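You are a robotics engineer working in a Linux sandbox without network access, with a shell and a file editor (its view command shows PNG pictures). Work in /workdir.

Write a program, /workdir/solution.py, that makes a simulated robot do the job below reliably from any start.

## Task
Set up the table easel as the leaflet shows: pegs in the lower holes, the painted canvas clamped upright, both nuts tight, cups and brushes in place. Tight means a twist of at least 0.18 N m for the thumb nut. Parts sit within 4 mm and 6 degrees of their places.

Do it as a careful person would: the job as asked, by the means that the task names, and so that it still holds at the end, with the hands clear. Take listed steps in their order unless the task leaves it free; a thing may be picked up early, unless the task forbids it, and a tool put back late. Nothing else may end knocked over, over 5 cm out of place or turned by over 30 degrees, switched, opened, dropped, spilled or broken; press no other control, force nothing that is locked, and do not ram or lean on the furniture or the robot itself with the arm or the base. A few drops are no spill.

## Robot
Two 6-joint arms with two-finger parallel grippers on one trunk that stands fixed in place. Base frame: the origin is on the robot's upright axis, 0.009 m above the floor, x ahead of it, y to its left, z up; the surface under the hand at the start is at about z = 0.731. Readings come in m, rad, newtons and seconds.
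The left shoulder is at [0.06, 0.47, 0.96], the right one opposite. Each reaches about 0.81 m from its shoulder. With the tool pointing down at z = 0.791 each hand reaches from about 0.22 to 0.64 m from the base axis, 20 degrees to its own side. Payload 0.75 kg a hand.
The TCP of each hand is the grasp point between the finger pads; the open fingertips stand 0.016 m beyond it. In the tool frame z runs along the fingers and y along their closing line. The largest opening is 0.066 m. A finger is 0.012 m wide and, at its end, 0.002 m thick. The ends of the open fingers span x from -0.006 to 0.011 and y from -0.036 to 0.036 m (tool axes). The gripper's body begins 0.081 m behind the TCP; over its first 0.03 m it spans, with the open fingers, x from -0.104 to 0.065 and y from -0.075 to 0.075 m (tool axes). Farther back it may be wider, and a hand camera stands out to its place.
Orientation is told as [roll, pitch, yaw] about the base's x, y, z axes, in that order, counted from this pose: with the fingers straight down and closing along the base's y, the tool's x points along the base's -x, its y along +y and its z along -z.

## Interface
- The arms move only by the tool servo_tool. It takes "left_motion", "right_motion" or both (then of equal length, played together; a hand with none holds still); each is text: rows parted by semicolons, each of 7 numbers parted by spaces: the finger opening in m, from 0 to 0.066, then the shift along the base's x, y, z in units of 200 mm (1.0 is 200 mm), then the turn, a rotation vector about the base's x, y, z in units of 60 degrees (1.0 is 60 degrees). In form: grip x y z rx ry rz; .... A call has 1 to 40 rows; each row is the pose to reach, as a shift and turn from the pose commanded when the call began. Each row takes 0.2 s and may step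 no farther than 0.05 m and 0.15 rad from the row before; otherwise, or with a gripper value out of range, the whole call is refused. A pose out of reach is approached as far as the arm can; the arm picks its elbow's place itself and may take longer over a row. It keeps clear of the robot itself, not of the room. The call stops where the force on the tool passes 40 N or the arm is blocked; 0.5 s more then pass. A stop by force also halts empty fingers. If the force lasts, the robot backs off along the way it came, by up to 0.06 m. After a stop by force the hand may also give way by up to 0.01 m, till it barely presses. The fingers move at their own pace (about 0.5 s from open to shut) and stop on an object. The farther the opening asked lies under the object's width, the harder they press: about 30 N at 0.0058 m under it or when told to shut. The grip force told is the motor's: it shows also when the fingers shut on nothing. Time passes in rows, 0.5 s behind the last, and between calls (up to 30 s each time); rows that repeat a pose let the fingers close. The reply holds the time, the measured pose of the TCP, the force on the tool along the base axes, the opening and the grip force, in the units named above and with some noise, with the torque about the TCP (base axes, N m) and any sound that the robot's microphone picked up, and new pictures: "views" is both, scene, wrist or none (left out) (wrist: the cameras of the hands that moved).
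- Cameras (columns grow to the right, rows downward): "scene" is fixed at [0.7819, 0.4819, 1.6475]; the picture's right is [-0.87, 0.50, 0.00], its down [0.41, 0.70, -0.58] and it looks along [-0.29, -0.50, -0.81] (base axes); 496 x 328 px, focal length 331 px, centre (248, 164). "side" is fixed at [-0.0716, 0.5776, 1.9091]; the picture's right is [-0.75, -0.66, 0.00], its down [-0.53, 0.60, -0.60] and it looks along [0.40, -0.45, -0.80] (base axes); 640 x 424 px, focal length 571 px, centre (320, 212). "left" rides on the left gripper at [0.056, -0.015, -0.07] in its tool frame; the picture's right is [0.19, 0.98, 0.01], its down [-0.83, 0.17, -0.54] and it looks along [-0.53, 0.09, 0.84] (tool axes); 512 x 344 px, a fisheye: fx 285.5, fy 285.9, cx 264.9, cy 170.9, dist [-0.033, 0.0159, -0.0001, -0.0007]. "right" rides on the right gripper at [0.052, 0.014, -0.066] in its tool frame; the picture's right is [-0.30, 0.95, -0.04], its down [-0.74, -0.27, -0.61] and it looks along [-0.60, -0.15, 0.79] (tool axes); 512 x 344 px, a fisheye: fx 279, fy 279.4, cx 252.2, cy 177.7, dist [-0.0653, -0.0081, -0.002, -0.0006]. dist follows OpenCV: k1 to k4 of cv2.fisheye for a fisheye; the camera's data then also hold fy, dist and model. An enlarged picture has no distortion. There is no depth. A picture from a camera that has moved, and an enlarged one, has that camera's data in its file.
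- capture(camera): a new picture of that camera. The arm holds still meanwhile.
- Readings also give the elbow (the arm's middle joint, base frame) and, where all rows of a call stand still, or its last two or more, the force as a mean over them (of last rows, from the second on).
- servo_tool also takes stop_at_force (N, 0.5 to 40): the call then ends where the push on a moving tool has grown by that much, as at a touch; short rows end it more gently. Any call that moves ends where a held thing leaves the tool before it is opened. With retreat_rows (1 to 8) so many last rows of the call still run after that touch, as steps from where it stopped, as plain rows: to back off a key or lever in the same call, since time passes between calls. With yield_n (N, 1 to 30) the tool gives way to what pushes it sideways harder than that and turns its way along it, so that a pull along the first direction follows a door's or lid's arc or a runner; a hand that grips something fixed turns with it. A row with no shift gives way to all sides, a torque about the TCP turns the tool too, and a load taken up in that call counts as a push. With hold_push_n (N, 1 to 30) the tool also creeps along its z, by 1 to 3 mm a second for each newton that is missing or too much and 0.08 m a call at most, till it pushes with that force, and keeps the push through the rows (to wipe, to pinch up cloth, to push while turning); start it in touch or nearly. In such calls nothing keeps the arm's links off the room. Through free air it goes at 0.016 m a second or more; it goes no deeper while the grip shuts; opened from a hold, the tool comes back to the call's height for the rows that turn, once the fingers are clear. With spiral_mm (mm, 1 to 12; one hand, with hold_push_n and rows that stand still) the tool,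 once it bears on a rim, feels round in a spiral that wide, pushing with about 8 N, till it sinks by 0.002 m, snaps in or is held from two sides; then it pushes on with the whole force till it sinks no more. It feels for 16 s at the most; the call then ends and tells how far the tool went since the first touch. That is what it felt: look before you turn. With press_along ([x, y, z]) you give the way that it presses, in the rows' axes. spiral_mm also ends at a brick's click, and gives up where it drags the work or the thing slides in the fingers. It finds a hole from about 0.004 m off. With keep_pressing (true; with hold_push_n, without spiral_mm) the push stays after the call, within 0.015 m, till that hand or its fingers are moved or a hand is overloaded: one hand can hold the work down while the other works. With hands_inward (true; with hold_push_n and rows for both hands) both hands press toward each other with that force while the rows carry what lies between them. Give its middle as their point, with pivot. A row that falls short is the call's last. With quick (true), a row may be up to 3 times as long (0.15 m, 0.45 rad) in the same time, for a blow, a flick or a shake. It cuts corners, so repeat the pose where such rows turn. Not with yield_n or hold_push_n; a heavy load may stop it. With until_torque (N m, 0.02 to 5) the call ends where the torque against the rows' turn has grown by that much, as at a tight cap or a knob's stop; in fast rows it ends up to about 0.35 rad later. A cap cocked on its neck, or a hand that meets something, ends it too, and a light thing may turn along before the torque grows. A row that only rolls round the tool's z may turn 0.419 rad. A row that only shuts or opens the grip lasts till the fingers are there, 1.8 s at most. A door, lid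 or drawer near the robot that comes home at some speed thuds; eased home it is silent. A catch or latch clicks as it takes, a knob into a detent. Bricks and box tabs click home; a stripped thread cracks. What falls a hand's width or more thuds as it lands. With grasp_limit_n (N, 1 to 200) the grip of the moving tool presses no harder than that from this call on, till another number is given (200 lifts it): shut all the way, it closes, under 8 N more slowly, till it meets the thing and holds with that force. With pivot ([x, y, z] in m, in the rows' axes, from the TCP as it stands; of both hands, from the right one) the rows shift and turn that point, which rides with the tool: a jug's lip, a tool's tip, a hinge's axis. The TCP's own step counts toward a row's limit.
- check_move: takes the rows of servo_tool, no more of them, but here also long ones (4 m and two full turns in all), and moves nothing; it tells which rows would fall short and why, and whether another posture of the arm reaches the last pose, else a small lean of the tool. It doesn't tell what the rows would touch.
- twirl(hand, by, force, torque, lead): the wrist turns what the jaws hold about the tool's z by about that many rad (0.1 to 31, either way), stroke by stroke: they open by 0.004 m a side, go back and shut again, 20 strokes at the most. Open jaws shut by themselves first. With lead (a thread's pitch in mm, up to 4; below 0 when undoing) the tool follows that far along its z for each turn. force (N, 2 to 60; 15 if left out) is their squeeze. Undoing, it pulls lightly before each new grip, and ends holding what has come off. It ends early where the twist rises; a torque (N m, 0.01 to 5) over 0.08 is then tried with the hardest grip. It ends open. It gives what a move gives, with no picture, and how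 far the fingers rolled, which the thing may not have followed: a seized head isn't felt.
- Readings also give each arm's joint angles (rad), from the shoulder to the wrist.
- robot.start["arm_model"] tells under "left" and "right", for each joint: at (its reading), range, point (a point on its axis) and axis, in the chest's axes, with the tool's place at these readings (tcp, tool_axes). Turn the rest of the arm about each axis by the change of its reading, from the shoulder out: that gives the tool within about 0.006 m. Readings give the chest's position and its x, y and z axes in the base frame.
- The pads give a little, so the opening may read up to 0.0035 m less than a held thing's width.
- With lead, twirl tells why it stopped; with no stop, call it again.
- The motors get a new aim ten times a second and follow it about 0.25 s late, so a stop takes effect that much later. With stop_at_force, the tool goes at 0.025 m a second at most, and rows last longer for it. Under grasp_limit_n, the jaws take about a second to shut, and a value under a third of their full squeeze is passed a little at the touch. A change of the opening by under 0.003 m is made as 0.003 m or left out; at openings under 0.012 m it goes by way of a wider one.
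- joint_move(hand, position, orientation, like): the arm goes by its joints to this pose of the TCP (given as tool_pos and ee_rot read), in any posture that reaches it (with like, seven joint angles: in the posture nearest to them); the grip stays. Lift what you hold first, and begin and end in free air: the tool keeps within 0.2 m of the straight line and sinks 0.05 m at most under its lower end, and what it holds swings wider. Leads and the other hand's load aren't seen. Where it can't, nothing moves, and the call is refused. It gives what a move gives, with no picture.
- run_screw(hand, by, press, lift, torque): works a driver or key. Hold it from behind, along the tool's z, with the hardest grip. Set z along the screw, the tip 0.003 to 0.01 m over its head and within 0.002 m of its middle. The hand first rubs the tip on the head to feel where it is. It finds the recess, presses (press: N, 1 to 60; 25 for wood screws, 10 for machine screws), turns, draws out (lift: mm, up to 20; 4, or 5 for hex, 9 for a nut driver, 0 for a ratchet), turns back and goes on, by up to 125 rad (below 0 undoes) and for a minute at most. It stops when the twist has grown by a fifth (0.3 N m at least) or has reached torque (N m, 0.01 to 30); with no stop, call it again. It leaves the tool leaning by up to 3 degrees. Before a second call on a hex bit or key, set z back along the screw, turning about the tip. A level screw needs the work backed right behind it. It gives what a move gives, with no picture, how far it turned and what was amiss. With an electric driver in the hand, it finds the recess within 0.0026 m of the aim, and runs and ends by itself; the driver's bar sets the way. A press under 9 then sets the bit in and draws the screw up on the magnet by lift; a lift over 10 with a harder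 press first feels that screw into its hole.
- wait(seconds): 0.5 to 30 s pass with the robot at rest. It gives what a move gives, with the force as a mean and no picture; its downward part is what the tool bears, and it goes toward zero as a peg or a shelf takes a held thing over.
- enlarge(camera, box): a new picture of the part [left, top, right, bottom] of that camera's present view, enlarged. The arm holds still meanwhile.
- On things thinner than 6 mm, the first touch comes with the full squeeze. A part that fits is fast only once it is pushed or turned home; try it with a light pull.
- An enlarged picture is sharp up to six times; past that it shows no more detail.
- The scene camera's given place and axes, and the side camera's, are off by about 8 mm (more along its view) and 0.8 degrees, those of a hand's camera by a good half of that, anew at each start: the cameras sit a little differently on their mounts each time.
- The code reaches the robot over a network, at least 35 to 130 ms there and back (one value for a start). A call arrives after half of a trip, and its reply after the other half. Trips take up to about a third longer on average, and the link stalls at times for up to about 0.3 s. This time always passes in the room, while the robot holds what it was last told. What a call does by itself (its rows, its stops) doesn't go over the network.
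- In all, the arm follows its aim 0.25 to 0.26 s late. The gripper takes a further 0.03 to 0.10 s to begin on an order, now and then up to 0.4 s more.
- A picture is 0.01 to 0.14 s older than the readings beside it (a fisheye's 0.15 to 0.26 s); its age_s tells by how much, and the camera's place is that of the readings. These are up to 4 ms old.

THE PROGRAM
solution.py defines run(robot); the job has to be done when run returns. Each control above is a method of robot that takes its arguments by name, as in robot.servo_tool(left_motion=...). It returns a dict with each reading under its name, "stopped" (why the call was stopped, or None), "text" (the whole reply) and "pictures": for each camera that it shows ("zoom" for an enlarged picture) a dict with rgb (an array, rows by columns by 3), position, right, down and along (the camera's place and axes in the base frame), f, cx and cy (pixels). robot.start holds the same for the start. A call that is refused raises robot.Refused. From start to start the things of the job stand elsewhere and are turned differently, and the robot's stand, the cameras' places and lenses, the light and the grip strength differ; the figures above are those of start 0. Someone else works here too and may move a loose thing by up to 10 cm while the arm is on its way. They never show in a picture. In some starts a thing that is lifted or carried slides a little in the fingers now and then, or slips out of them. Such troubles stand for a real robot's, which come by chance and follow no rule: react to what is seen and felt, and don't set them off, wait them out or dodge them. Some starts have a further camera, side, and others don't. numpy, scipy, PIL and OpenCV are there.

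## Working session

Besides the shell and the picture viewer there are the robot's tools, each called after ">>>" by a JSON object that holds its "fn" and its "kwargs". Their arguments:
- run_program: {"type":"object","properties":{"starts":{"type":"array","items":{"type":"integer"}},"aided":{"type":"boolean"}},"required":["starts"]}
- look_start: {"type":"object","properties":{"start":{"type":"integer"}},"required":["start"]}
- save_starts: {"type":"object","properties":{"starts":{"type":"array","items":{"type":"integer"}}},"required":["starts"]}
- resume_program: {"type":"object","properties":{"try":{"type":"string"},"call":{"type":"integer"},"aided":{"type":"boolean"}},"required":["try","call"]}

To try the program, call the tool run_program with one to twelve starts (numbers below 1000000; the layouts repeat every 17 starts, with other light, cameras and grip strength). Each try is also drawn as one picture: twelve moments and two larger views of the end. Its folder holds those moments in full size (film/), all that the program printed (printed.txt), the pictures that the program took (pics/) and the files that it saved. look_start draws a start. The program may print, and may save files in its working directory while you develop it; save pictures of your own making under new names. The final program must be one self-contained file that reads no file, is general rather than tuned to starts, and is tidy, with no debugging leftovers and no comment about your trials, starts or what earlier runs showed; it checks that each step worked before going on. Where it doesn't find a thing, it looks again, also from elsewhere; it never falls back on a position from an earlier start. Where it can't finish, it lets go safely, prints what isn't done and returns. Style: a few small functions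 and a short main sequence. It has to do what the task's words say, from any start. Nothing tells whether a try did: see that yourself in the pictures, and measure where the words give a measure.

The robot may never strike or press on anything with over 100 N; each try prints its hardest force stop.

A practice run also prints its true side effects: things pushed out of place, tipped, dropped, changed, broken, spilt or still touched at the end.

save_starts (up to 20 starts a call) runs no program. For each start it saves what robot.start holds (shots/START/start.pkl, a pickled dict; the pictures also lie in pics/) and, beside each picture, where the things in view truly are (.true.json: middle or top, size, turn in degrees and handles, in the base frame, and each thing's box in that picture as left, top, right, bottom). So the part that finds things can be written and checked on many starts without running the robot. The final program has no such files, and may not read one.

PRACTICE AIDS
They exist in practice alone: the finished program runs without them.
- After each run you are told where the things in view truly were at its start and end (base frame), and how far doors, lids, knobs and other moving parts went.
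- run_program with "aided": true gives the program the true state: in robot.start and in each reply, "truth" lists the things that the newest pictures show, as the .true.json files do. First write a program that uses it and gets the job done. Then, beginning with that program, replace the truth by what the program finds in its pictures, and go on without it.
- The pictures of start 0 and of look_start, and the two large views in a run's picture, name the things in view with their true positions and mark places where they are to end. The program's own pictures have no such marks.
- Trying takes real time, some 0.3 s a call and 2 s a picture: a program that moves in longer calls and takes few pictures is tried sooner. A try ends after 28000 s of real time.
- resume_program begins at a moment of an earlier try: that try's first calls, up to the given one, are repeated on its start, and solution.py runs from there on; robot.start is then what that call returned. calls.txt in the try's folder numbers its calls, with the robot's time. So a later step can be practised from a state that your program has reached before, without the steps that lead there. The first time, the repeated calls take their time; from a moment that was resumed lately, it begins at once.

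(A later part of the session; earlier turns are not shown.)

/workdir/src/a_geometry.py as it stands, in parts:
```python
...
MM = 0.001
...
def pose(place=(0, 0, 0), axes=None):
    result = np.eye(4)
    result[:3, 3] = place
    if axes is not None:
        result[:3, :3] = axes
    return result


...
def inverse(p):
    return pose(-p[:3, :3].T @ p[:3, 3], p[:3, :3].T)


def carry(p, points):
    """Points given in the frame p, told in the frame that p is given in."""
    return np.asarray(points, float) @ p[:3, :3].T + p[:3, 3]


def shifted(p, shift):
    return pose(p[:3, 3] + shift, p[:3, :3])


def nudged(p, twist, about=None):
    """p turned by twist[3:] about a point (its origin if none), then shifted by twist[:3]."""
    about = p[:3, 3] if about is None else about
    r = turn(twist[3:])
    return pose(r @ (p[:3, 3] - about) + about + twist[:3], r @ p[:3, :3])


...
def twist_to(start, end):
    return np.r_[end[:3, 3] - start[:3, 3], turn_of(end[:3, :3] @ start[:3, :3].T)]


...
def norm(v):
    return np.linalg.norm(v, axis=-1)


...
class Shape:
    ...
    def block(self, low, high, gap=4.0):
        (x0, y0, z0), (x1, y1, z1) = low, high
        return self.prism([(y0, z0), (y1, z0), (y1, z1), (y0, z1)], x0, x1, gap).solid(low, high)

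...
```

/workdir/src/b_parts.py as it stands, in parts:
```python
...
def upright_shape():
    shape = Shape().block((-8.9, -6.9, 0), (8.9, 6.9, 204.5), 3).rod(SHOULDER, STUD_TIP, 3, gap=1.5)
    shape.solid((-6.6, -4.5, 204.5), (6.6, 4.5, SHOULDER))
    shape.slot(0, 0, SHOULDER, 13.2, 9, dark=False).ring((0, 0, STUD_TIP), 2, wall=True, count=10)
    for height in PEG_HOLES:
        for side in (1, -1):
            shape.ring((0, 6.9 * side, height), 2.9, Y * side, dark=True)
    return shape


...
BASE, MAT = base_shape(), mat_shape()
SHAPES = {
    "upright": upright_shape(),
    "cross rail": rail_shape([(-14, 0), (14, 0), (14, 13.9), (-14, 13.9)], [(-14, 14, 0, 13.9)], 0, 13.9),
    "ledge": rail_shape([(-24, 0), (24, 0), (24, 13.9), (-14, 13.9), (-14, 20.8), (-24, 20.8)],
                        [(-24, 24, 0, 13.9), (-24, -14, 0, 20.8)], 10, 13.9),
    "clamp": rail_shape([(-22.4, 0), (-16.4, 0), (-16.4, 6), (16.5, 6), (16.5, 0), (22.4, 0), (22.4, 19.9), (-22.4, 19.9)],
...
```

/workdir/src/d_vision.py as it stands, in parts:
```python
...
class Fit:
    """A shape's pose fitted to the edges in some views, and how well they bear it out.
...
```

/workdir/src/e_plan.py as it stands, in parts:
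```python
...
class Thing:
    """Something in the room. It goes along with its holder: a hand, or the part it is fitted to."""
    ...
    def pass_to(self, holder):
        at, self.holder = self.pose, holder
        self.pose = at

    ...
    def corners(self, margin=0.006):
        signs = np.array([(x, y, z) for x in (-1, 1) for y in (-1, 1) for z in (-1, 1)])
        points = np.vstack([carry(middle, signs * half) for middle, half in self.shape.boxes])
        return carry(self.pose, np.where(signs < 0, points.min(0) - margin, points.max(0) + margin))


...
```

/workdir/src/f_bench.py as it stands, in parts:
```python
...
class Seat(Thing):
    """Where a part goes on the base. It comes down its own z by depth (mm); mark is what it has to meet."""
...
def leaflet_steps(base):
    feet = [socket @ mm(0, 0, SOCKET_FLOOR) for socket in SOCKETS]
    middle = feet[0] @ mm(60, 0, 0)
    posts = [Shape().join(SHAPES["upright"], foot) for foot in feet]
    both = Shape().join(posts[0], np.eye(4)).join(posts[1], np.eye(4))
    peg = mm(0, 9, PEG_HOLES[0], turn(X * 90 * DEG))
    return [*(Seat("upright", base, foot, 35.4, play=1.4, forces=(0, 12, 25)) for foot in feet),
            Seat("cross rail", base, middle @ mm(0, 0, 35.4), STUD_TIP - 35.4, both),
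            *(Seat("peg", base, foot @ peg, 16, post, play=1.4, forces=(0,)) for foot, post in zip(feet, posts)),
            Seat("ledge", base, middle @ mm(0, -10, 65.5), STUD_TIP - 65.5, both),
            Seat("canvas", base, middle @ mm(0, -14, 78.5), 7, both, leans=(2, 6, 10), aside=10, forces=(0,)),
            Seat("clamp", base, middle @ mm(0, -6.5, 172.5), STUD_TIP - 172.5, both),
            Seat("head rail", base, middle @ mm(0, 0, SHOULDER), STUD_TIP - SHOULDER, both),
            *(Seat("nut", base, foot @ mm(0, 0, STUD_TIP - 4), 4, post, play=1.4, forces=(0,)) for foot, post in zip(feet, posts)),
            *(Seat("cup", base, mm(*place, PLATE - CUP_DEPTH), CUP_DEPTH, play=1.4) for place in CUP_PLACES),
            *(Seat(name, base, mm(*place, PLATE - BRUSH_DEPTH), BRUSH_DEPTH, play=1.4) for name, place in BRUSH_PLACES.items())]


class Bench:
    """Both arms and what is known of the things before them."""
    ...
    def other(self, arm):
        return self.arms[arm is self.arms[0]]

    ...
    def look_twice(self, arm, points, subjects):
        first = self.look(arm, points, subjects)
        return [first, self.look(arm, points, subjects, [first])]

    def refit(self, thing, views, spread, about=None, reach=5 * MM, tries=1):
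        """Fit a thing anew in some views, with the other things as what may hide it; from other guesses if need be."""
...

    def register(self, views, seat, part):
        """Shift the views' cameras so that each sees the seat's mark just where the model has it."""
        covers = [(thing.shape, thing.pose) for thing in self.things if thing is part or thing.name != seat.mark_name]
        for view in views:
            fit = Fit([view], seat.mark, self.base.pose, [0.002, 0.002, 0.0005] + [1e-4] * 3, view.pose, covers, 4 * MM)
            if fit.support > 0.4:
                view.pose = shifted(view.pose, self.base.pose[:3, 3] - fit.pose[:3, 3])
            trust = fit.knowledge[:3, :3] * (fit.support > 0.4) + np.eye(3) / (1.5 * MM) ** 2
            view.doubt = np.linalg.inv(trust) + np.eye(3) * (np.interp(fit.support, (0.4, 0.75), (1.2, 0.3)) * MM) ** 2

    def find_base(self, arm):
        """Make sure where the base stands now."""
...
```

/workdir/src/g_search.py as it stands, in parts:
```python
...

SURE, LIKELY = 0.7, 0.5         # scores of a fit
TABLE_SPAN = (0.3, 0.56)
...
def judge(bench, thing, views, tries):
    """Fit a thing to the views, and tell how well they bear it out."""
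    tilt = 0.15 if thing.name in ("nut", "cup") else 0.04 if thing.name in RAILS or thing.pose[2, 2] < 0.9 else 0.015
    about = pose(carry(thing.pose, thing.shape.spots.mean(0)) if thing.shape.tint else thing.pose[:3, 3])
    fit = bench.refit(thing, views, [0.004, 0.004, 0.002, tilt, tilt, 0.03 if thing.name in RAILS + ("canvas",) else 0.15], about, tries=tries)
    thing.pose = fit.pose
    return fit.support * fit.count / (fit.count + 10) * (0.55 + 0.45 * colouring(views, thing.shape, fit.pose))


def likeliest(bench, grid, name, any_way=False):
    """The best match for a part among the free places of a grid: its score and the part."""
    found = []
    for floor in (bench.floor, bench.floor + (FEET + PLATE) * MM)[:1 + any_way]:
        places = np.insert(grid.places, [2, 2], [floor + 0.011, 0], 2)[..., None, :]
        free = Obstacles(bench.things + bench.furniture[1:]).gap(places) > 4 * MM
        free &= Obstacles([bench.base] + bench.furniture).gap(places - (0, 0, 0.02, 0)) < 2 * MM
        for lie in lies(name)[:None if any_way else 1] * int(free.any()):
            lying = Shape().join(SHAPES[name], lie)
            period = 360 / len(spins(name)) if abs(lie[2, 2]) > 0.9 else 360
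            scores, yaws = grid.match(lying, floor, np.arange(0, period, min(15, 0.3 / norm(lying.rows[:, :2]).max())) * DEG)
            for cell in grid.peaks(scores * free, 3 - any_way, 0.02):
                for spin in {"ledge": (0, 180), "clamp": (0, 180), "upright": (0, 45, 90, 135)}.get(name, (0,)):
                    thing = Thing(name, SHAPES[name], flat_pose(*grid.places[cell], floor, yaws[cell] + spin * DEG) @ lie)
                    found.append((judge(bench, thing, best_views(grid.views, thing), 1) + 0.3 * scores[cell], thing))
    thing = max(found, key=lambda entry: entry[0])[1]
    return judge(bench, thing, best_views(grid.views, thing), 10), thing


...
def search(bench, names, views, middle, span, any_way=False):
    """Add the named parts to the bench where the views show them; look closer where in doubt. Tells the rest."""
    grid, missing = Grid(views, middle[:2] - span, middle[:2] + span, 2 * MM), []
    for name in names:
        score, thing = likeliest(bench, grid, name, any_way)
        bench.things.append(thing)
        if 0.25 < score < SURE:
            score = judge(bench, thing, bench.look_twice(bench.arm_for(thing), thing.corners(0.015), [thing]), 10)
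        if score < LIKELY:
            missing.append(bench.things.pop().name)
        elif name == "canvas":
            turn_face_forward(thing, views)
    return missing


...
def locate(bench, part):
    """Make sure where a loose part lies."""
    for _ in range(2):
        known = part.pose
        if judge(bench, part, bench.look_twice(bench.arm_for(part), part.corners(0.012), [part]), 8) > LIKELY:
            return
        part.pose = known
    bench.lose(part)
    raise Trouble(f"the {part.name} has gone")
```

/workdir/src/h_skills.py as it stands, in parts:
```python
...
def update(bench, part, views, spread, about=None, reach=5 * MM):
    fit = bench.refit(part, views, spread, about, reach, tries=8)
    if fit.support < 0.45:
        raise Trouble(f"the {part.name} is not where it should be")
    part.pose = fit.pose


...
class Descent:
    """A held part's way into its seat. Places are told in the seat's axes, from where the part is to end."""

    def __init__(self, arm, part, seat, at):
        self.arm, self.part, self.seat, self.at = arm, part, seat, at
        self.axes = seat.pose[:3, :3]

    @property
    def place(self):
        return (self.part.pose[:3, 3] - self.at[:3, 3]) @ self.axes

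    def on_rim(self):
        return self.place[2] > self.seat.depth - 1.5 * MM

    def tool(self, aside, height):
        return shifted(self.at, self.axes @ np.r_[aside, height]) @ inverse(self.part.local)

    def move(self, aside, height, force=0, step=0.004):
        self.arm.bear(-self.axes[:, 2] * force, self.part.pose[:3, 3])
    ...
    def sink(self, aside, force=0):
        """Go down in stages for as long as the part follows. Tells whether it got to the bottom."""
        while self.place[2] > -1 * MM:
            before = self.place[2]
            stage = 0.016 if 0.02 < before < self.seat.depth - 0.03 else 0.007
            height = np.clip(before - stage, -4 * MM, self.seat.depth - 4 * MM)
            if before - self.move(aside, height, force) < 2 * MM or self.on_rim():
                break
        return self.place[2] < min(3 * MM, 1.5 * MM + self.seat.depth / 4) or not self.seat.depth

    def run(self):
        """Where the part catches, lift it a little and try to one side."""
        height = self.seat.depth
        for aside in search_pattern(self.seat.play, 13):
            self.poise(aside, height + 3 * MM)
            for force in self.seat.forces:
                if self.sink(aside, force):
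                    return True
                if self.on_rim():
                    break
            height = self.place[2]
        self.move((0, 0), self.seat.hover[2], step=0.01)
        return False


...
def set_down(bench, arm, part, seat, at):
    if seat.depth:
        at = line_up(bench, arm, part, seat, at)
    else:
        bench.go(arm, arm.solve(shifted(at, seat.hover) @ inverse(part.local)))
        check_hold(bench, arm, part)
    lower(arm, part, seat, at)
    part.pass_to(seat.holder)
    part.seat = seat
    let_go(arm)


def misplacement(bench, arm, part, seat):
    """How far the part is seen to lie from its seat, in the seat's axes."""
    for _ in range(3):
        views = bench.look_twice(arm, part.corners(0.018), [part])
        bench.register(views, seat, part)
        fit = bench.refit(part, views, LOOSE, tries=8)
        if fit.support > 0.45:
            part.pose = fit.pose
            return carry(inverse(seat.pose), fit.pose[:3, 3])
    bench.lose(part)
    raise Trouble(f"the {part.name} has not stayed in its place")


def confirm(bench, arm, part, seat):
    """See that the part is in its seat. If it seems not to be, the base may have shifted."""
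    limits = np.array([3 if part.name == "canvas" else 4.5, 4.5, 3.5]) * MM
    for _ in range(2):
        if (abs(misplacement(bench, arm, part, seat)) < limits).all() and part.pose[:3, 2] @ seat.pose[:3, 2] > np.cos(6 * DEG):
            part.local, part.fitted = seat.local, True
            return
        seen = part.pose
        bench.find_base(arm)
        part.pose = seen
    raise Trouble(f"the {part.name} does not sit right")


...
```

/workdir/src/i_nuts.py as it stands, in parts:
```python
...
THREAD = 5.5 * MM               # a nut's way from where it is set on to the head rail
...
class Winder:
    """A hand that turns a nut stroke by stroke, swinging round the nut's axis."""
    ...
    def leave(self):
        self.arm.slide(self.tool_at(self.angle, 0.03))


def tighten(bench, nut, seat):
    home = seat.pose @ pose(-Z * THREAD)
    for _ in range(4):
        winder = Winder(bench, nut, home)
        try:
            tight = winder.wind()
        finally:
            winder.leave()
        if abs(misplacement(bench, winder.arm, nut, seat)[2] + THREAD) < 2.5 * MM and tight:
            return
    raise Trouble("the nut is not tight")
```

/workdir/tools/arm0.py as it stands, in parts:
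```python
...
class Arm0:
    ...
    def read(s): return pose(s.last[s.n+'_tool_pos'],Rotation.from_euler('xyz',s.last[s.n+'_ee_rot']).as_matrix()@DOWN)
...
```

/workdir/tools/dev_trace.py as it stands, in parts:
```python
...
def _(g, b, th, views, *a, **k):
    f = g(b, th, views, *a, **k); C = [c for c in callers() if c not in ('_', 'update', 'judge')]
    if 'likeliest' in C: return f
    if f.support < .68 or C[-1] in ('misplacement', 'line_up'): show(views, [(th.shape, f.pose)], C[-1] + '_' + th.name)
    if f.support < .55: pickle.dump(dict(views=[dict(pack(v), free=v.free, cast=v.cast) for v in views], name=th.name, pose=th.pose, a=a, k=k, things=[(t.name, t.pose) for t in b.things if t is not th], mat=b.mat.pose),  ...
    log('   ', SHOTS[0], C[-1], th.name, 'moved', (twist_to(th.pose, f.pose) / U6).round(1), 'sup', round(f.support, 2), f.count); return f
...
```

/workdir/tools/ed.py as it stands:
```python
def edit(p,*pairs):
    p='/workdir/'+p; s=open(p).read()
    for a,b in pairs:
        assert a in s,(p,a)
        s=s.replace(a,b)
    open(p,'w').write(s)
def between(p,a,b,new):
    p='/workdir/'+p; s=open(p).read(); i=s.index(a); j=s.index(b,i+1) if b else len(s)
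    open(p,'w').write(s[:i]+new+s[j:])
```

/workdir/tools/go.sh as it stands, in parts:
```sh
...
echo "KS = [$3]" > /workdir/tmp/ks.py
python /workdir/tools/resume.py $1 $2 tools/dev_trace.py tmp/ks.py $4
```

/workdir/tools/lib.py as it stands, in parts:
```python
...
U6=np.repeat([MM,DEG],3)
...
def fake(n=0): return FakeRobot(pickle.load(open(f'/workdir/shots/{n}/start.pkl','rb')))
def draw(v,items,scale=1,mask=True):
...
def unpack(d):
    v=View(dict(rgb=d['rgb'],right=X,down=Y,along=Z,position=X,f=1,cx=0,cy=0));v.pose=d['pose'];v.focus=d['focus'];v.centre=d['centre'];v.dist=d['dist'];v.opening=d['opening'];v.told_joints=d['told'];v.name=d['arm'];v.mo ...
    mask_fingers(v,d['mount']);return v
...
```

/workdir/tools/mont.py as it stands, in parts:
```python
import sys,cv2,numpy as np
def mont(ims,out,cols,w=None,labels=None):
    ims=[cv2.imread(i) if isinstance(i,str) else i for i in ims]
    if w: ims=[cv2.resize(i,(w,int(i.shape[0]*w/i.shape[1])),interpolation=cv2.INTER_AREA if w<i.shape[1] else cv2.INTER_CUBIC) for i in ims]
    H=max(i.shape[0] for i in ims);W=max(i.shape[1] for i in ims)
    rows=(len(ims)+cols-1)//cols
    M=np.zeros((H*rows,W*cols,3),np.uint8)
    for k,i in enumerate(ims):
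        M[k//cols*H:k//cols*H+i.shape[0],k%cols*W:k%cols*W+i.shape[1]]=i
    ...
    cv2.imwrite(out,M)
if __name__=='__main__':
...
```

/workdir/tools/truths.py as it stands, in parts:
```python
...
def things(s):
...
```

View /workdir/tmp/m.png

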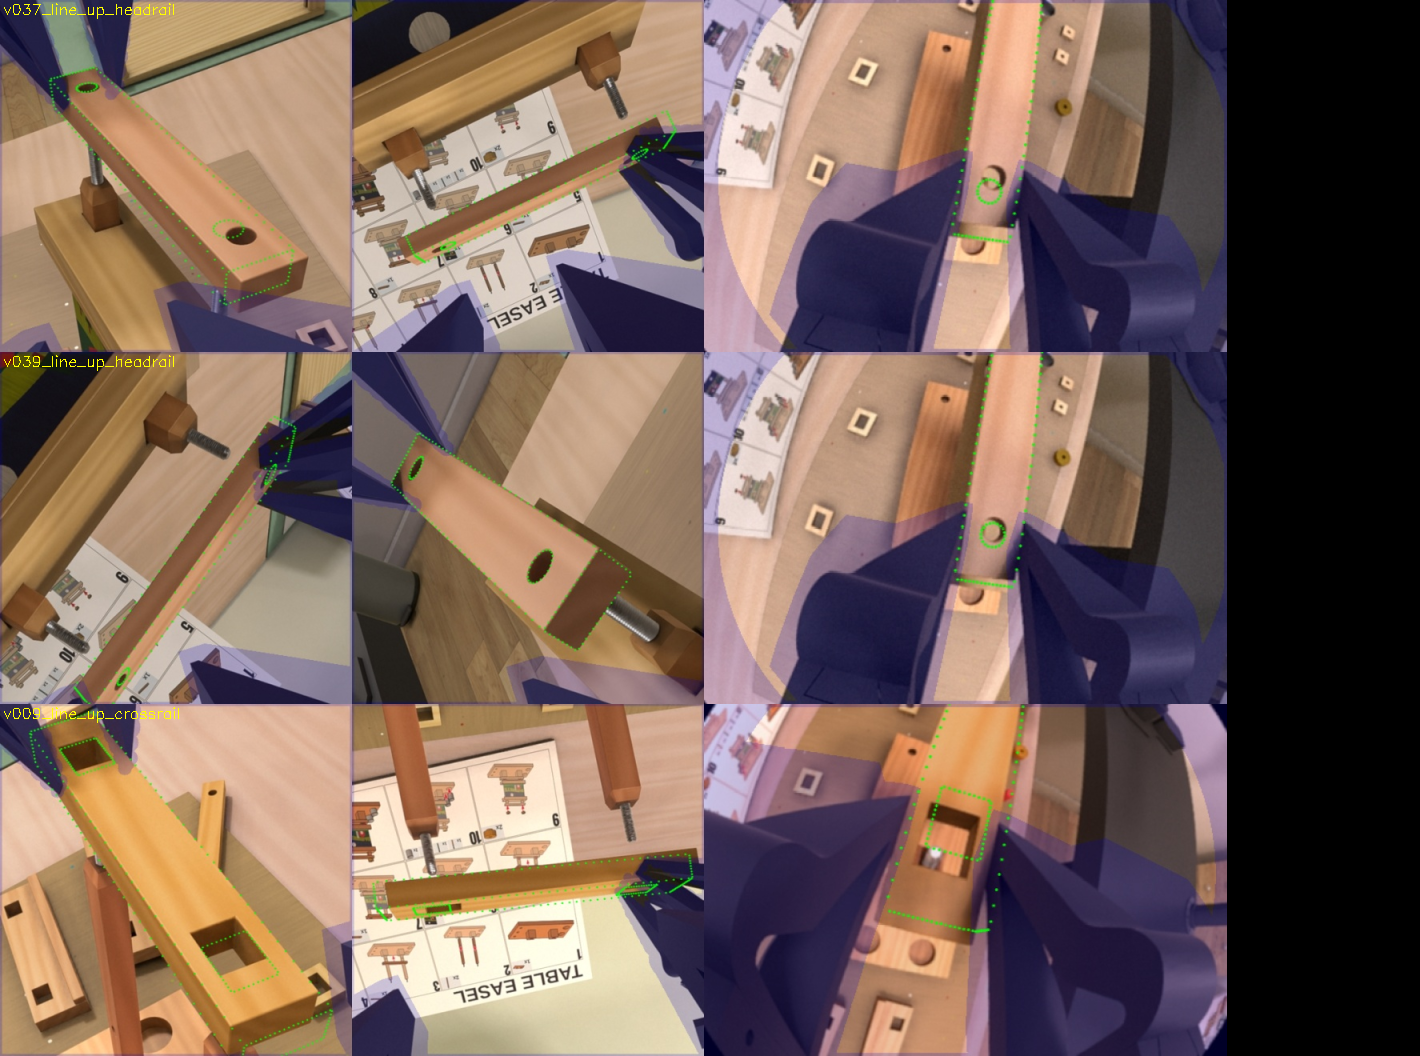

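```bash
cd /workdir && cat > tmp/f1.py <<'E'
exec(open('/workdir/tools/lib.py').read())
def case(f):
    c=pickle.load(open(f,'rb')); V=[]
    for d in c['views']:
        v=unpack(d); v.free=d['free']; v.cast=d['cast']; V.append(v)
        if 'doubt' in d: v.doubt=d['doubt']
    b=Bench(fake(0)); b.things=[Thing(n,BASE if n=='base' else SHAPES[n],p) for n,p in c['things']]; b.base=b.things[0]; b.mat=Thing('mat',MAT,c['mat'])
    th=Thing(c['name'],SHAPES[c['name']],c['pose']); b.things.append(th); return b,th,V,c
def refit2(self, thing, views, spread, about=None, reach=5 * MM, tries=1):
        covers = [(other.shape, other.pose) for other in self.things
                  if other is not thing and norm(other.pose[:3, 3] - thing.pose[:3, 3]) < 0.3] + [(MAT, shifted(self.mat.pose, -Z * 2 * MM))]
        about = thing.pose if about is None else about
        best = Fit(views, thing.shape, thing.pose, spread, about, covers, reach, SL)
        for attempt in range(tries - 1):
            if best.support > 0.75: break
            step = self.chance.normal(size=6) * spread * 1.5 * (self.chance.uniform(size=6) < (1, 0.5)[attempt % 2])
            guess = about @ nudged(np.eye(4), step) @ inverse(about) @ (thing.pose, best.pose)[attempt % 2]
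            fit = Fit(views, thing.shape, guess, spread, about, covers, 2 * reach, SL)
            fit = Fit(views, thing.shape, fit.pose, spread, about, covers, reach, SL)
            if fit.support > best.support + 0.03: best = fit
        best.n=attempt
        return best
if __name__=='__main__':
  for f in sys.argv[1:]:
    b,th,V,c=case(f); k=dict(c['k'],tries=16); print(f[5:],th.name)
    for SL in (.5*MM,1):
        t=time.time(); R=[refit2(b,th,V,*c['a'],**k) for _ in range(5)]; print('   ',SL,[(round(float(r.support),2),r.n) for r in R],twist_to(th.pose,max(R,key=lambda r:r.support).pose)/U6,round((time.time()-t)/5,1))
E
grep -n "0.5 \* MM" src/*.py | cut -c1-170; python tmp/f1.py runs/043_start0/fit037.pkl runs/043_start0/fit038.pkl runs/043_start2/fit009.pkl runs/043_start4/fit009.pkl
```

```text
src/f_bench.py:188:        best = Fit(views, thing.shape, thing.pose, spread, about, covers, reach, 0.5 * MM)
src/f_bench.py:193:            fit = Fit(views, thing.shape, guess, spread, about, covers, 2 * reach, 0.5 * MM)
src/f_bench.py:194:            fit = Fit(views, thing.shape, fit.pose, spread, about, covers, reach, 0.5 * MM)
043_start0/fit037.pkl head rail
    0.0005 [(0.54, 14), (0.54, 14), (0.66, 14), (0.66, 14), (0.54, 14)] [ 2.07 -6.49  0.9   0.01  0.19  0.78] 1.7
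    1 [(0.76, 4), (0.85, 6), (0.83, 4), (0.79, 4), (0.85, 1)] [ 1.71 -6.83  0.23 -0.22 -0.33  0.48] 0.5
043_start0/fit038.pkl head rail
    0.0005 [(0.5, 14), (0.51, 14), (0.67, 14), (0.53, 14), (0.64, 14)] [ 0.87 -5.25  0.95  0.6  -0.07  0.8 ] 1.6
    1 [(0.67, 14), (0.82, 8), (0.8, 12), (0.8, 10), (0.73, 14)] [ 2.12 -6.33  1.37  0.51 -0.21  0.58] 1.3
043_start2/fit009.pkl cross rail
    0.0005 [(0.78, 14), (0.72, 14), (0.6, 14), (0.76, 4), (0.71, 14)] [-1.6   2.46 -2.6   2.6   0.17 -1.16] 1.3
    1 [(0.86, 5), (0.85, 2), (0.85, 1), (0.81, 4), (0.85, 2)] [-1.33  2.58 -2.79  2.93  0.   -0.89] 0.3
043_start4/fit009.pkl upright
    0.0005 [(0.44, 14), (0.5, 14), (0.44, 14), (0.59, 14), (0.73, 14)] [ 3.76  1.61 10.88 -0.19  0.79  0.71] 2.0
    1 [(0.52, 14), (0.46, 14), (0.46, 14), (0.71, 14), (0.51, 14)] [ 3.4   1.51 12.48 -0.46  0.4  -0.32] 2.1
```

```bash
cd /workdir && cat > tmp/e.py <<'E'
import sys; sys.path.insert(0,'tools')
from ed import *
between('src/f_bench.py',"        best = Fit(views, thing.shape, thing.pose","    def register(","""        fit_from = functools.partial(Fit, views, thing.shape, spread=spread, frame=about, covers=covers, slack=1)
        best = fit_from(thing.pose, reach=reach)
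        for attempt in range(1, tries):
            if best.support > 0.76:
                break
            start, share = (thing.pose, 1) if attempt % 2 else (best.pose, 0.5)
            step = self.chance.normal(size=6) * spread * 1.5 * (self.chance.uniform(size=6) < share)
            guess = about @ nudged(np.eye(4), step) @ inverse(about) @ start
            fit = fit_from(fit_from(guess, reach=2 * reach).pose, reach=reach)
            if fit.support > best.support + 0.04:
                best = fit
        return best

""")
edit('src/b_parts.py',("block((-8.9, -6.9, 0),","block((-8.9, -6.9, 2),"))
edit('src/f_bench.py',('Seat("upright", base, foot, 35.4, play=1.4, forces=(0, 12, 25))','Seat("upright", base, foot, 33.7, play=1.4, forces=(0, 10, 22))'))
edit('src/g_search.py',("(0.55 + 0.45 * colouring","(0.7 + 0.3 * colouring"),("SURE, LIKELY = 0.7, 0.5 ","SURE, LIKELY = 0.72, 0.58"),
("thing), 10), thing","thing), 16), thing"),("[thing]), 10)","[thing]), 16)"),("[part]), 8)","[part]), 16)"))
edit('src/h_skills.py',("reach, tries=8)\n    if fit.support < 0.45:","reach, tries=20)\n    if fit.support < 0.52:"),
("""    def on_rim(self):
        return self.place[2] > self.seat.depth - 1.5 * MM
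""","""    @property
    def entered(self):
        return self.seat.depth - self.place[2]
"""),
("< 2 * MM or self.on_rim():","< 2 * MM or self.entered < 1.5 * MM:"),("if self.on_rim():","if self.entered < 5 * MM:"),
("""    part.pass_to(seat.holder)
    part.seat = seat
""","""    part.holder, part.local, part.seat = seat.holder, seat.local, seat
"""),
("""    for _ in range(3):
        views = bench.look_twice(arm, part.corners(0.018), [part])""","""    for enough in (0.66, 0.58, 0.5):
        views = bench.look_twice(arm, part.corners(0.018), [part])"""),
("""LOOSE, tries=8)
        if fit.support > 0.45:
            part.pose = fit.pose
            return carry(inverse(seat.pose), fit.pose[:3, 3])
""","""LOOSE, tries=16)
        if fit.support > enough:
            part.pose = fit.pose
            return carry(inverse(seat.pose), fit.pose[:3, 3])
        bench.find_base(arm)
"""),
("""        seen = part.pose
        bench.find_base(arm)
        part.pose = seen
""","""        seen = part.pose
        bench.find_base(arm)
        part.pose = seen if last else seat.pose
"""),
("""    for _ in range(2):
        if (abs(misplacement""","""    for last in (False, True):
        if (abs(misplacement"""))
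edit('src/i_nuts.py',("""            winder.leave()
""","""            winder.leave()
        bench.find_base(winder.arm)
        nut.pose = winder.home if tight else nut.pose
"""),
("""    home = seat.pose @ pose(-Z * THREAD)
    for _ in range(4):
        winder = Winder(bench, nut, home)""","""    for _ in range(4):
        winder = Winder(bench, nut, seat.pose @ pose(-Z * THREAD))"""))
edit('tools/dev_trace.py',("free=v.free, cast=v.cast","free=v.free, cast=v.cast, doubt=v.doubt"),("f.support < .55","f.support < .62"))
E
python tmp/e.py; grep "likeliest\|search" runs/043_start1/log.txt | tail -8 | cut -c1-120; K=0.6 python tools/stack.py 1100 runs/043_start1/v01[1-4]*
```

```text
  likeliest upright (False,) 0.39 [ 503. -367.  745.] 118 tilt 0
    11 search upright moved [-0.1 -0.5 -0.4  0.1 -0.1  1.2] sup 0.25 669
  likeliest upright (True,) 0.53 [ 707. -117.  751.] 28 tilt 89
    12 search upright moved [-2.7  9.4 -0.8  4.   1.8  9.2] sup 0.3 882
  likeliest upright (False,) 0.42 [318.  54. 754.] 57 tilt 2
    13 search upright moved [ 2.1 -0.3 -0.1 -0.1  0.2 -0.9] sup 0.24 1006
  likeliest upright (True,) 0.44 [ 531. -222.  774.] 123 tilt 90
    14 search upright moved [ 0.1  0.8  0.2 -0.9  0.8 -0.3] sup 0.3 828
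```

View /workdir/tmp/m.png

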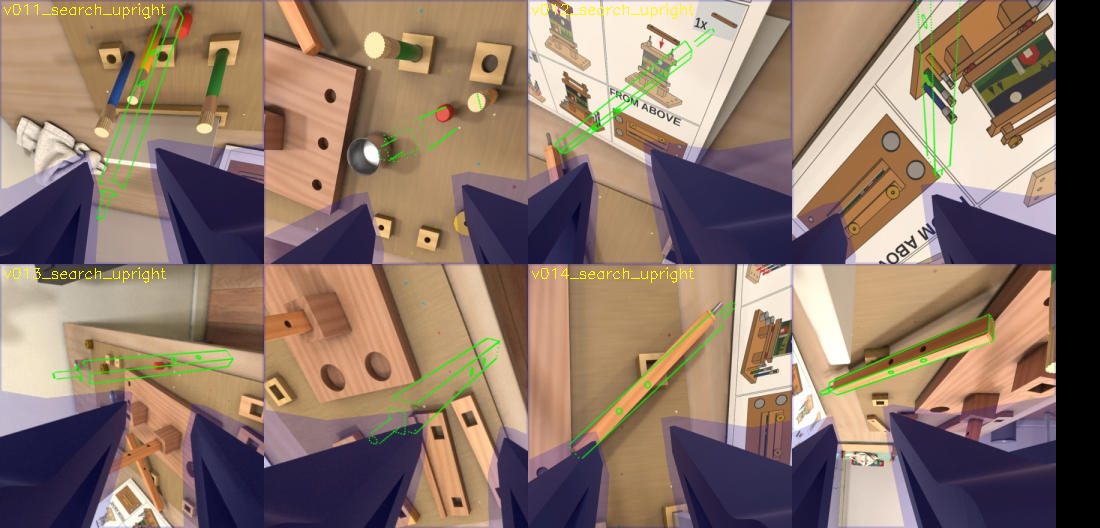

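```bash
cd /workdir && cat > tmp/f2.py <<'E'
exec(open('/workdir/tmp/f1.py').read().split('def refit2')[0])
b,th,V,c=case('runs/043_start1/fit014.pkl')
about=pose(th.corners().mean(0))
for sp,n in (([.004,.004,.002,.04,.04,.15],16),([.005]*3+[.08]*3,16),([.005]*3+[.08]*3,40),([.004]*3+[.04]*3,40)):
    t=time.time(); R=[b.refit(th,V,np.array(sp),about,tries=n) for _ in range(6)]; r=max(R,key=lambda r:r.support); print([round(float(r.support),2) for r in R],twist_to(th.pose,r.pose)/U6,round((time.time()-t)/6,1))
mont([draw(v,[(th.shape,r.pose)]) for v in V],'tmp/m.png',2,500)
E
python tmp/f2.py
```

```text
[0.41, 0.48, 0.38, 0.51, 0.41, 0.39] [ 1.07 -8.23  6.26 -0.12  5.39  3.37] 2.4
[0.36, 0.42, 0.3, 0.3, 0.3, 0.47] [-2.64 -7.46 15.16 -2.32  2.97  2.66] 2.4
[0.47, 0.35, 0.51, 0.5, 0.49, 0.35] [ 0.94 -7.52  5.02  5.92  9.37  3.02] 6.1
[0.43, 0.44, 0.49, 0.46, 0.45, 0.44] [-6.8  14.36 -7.15 -2.92 -0.71 -1.87] 6.0
```

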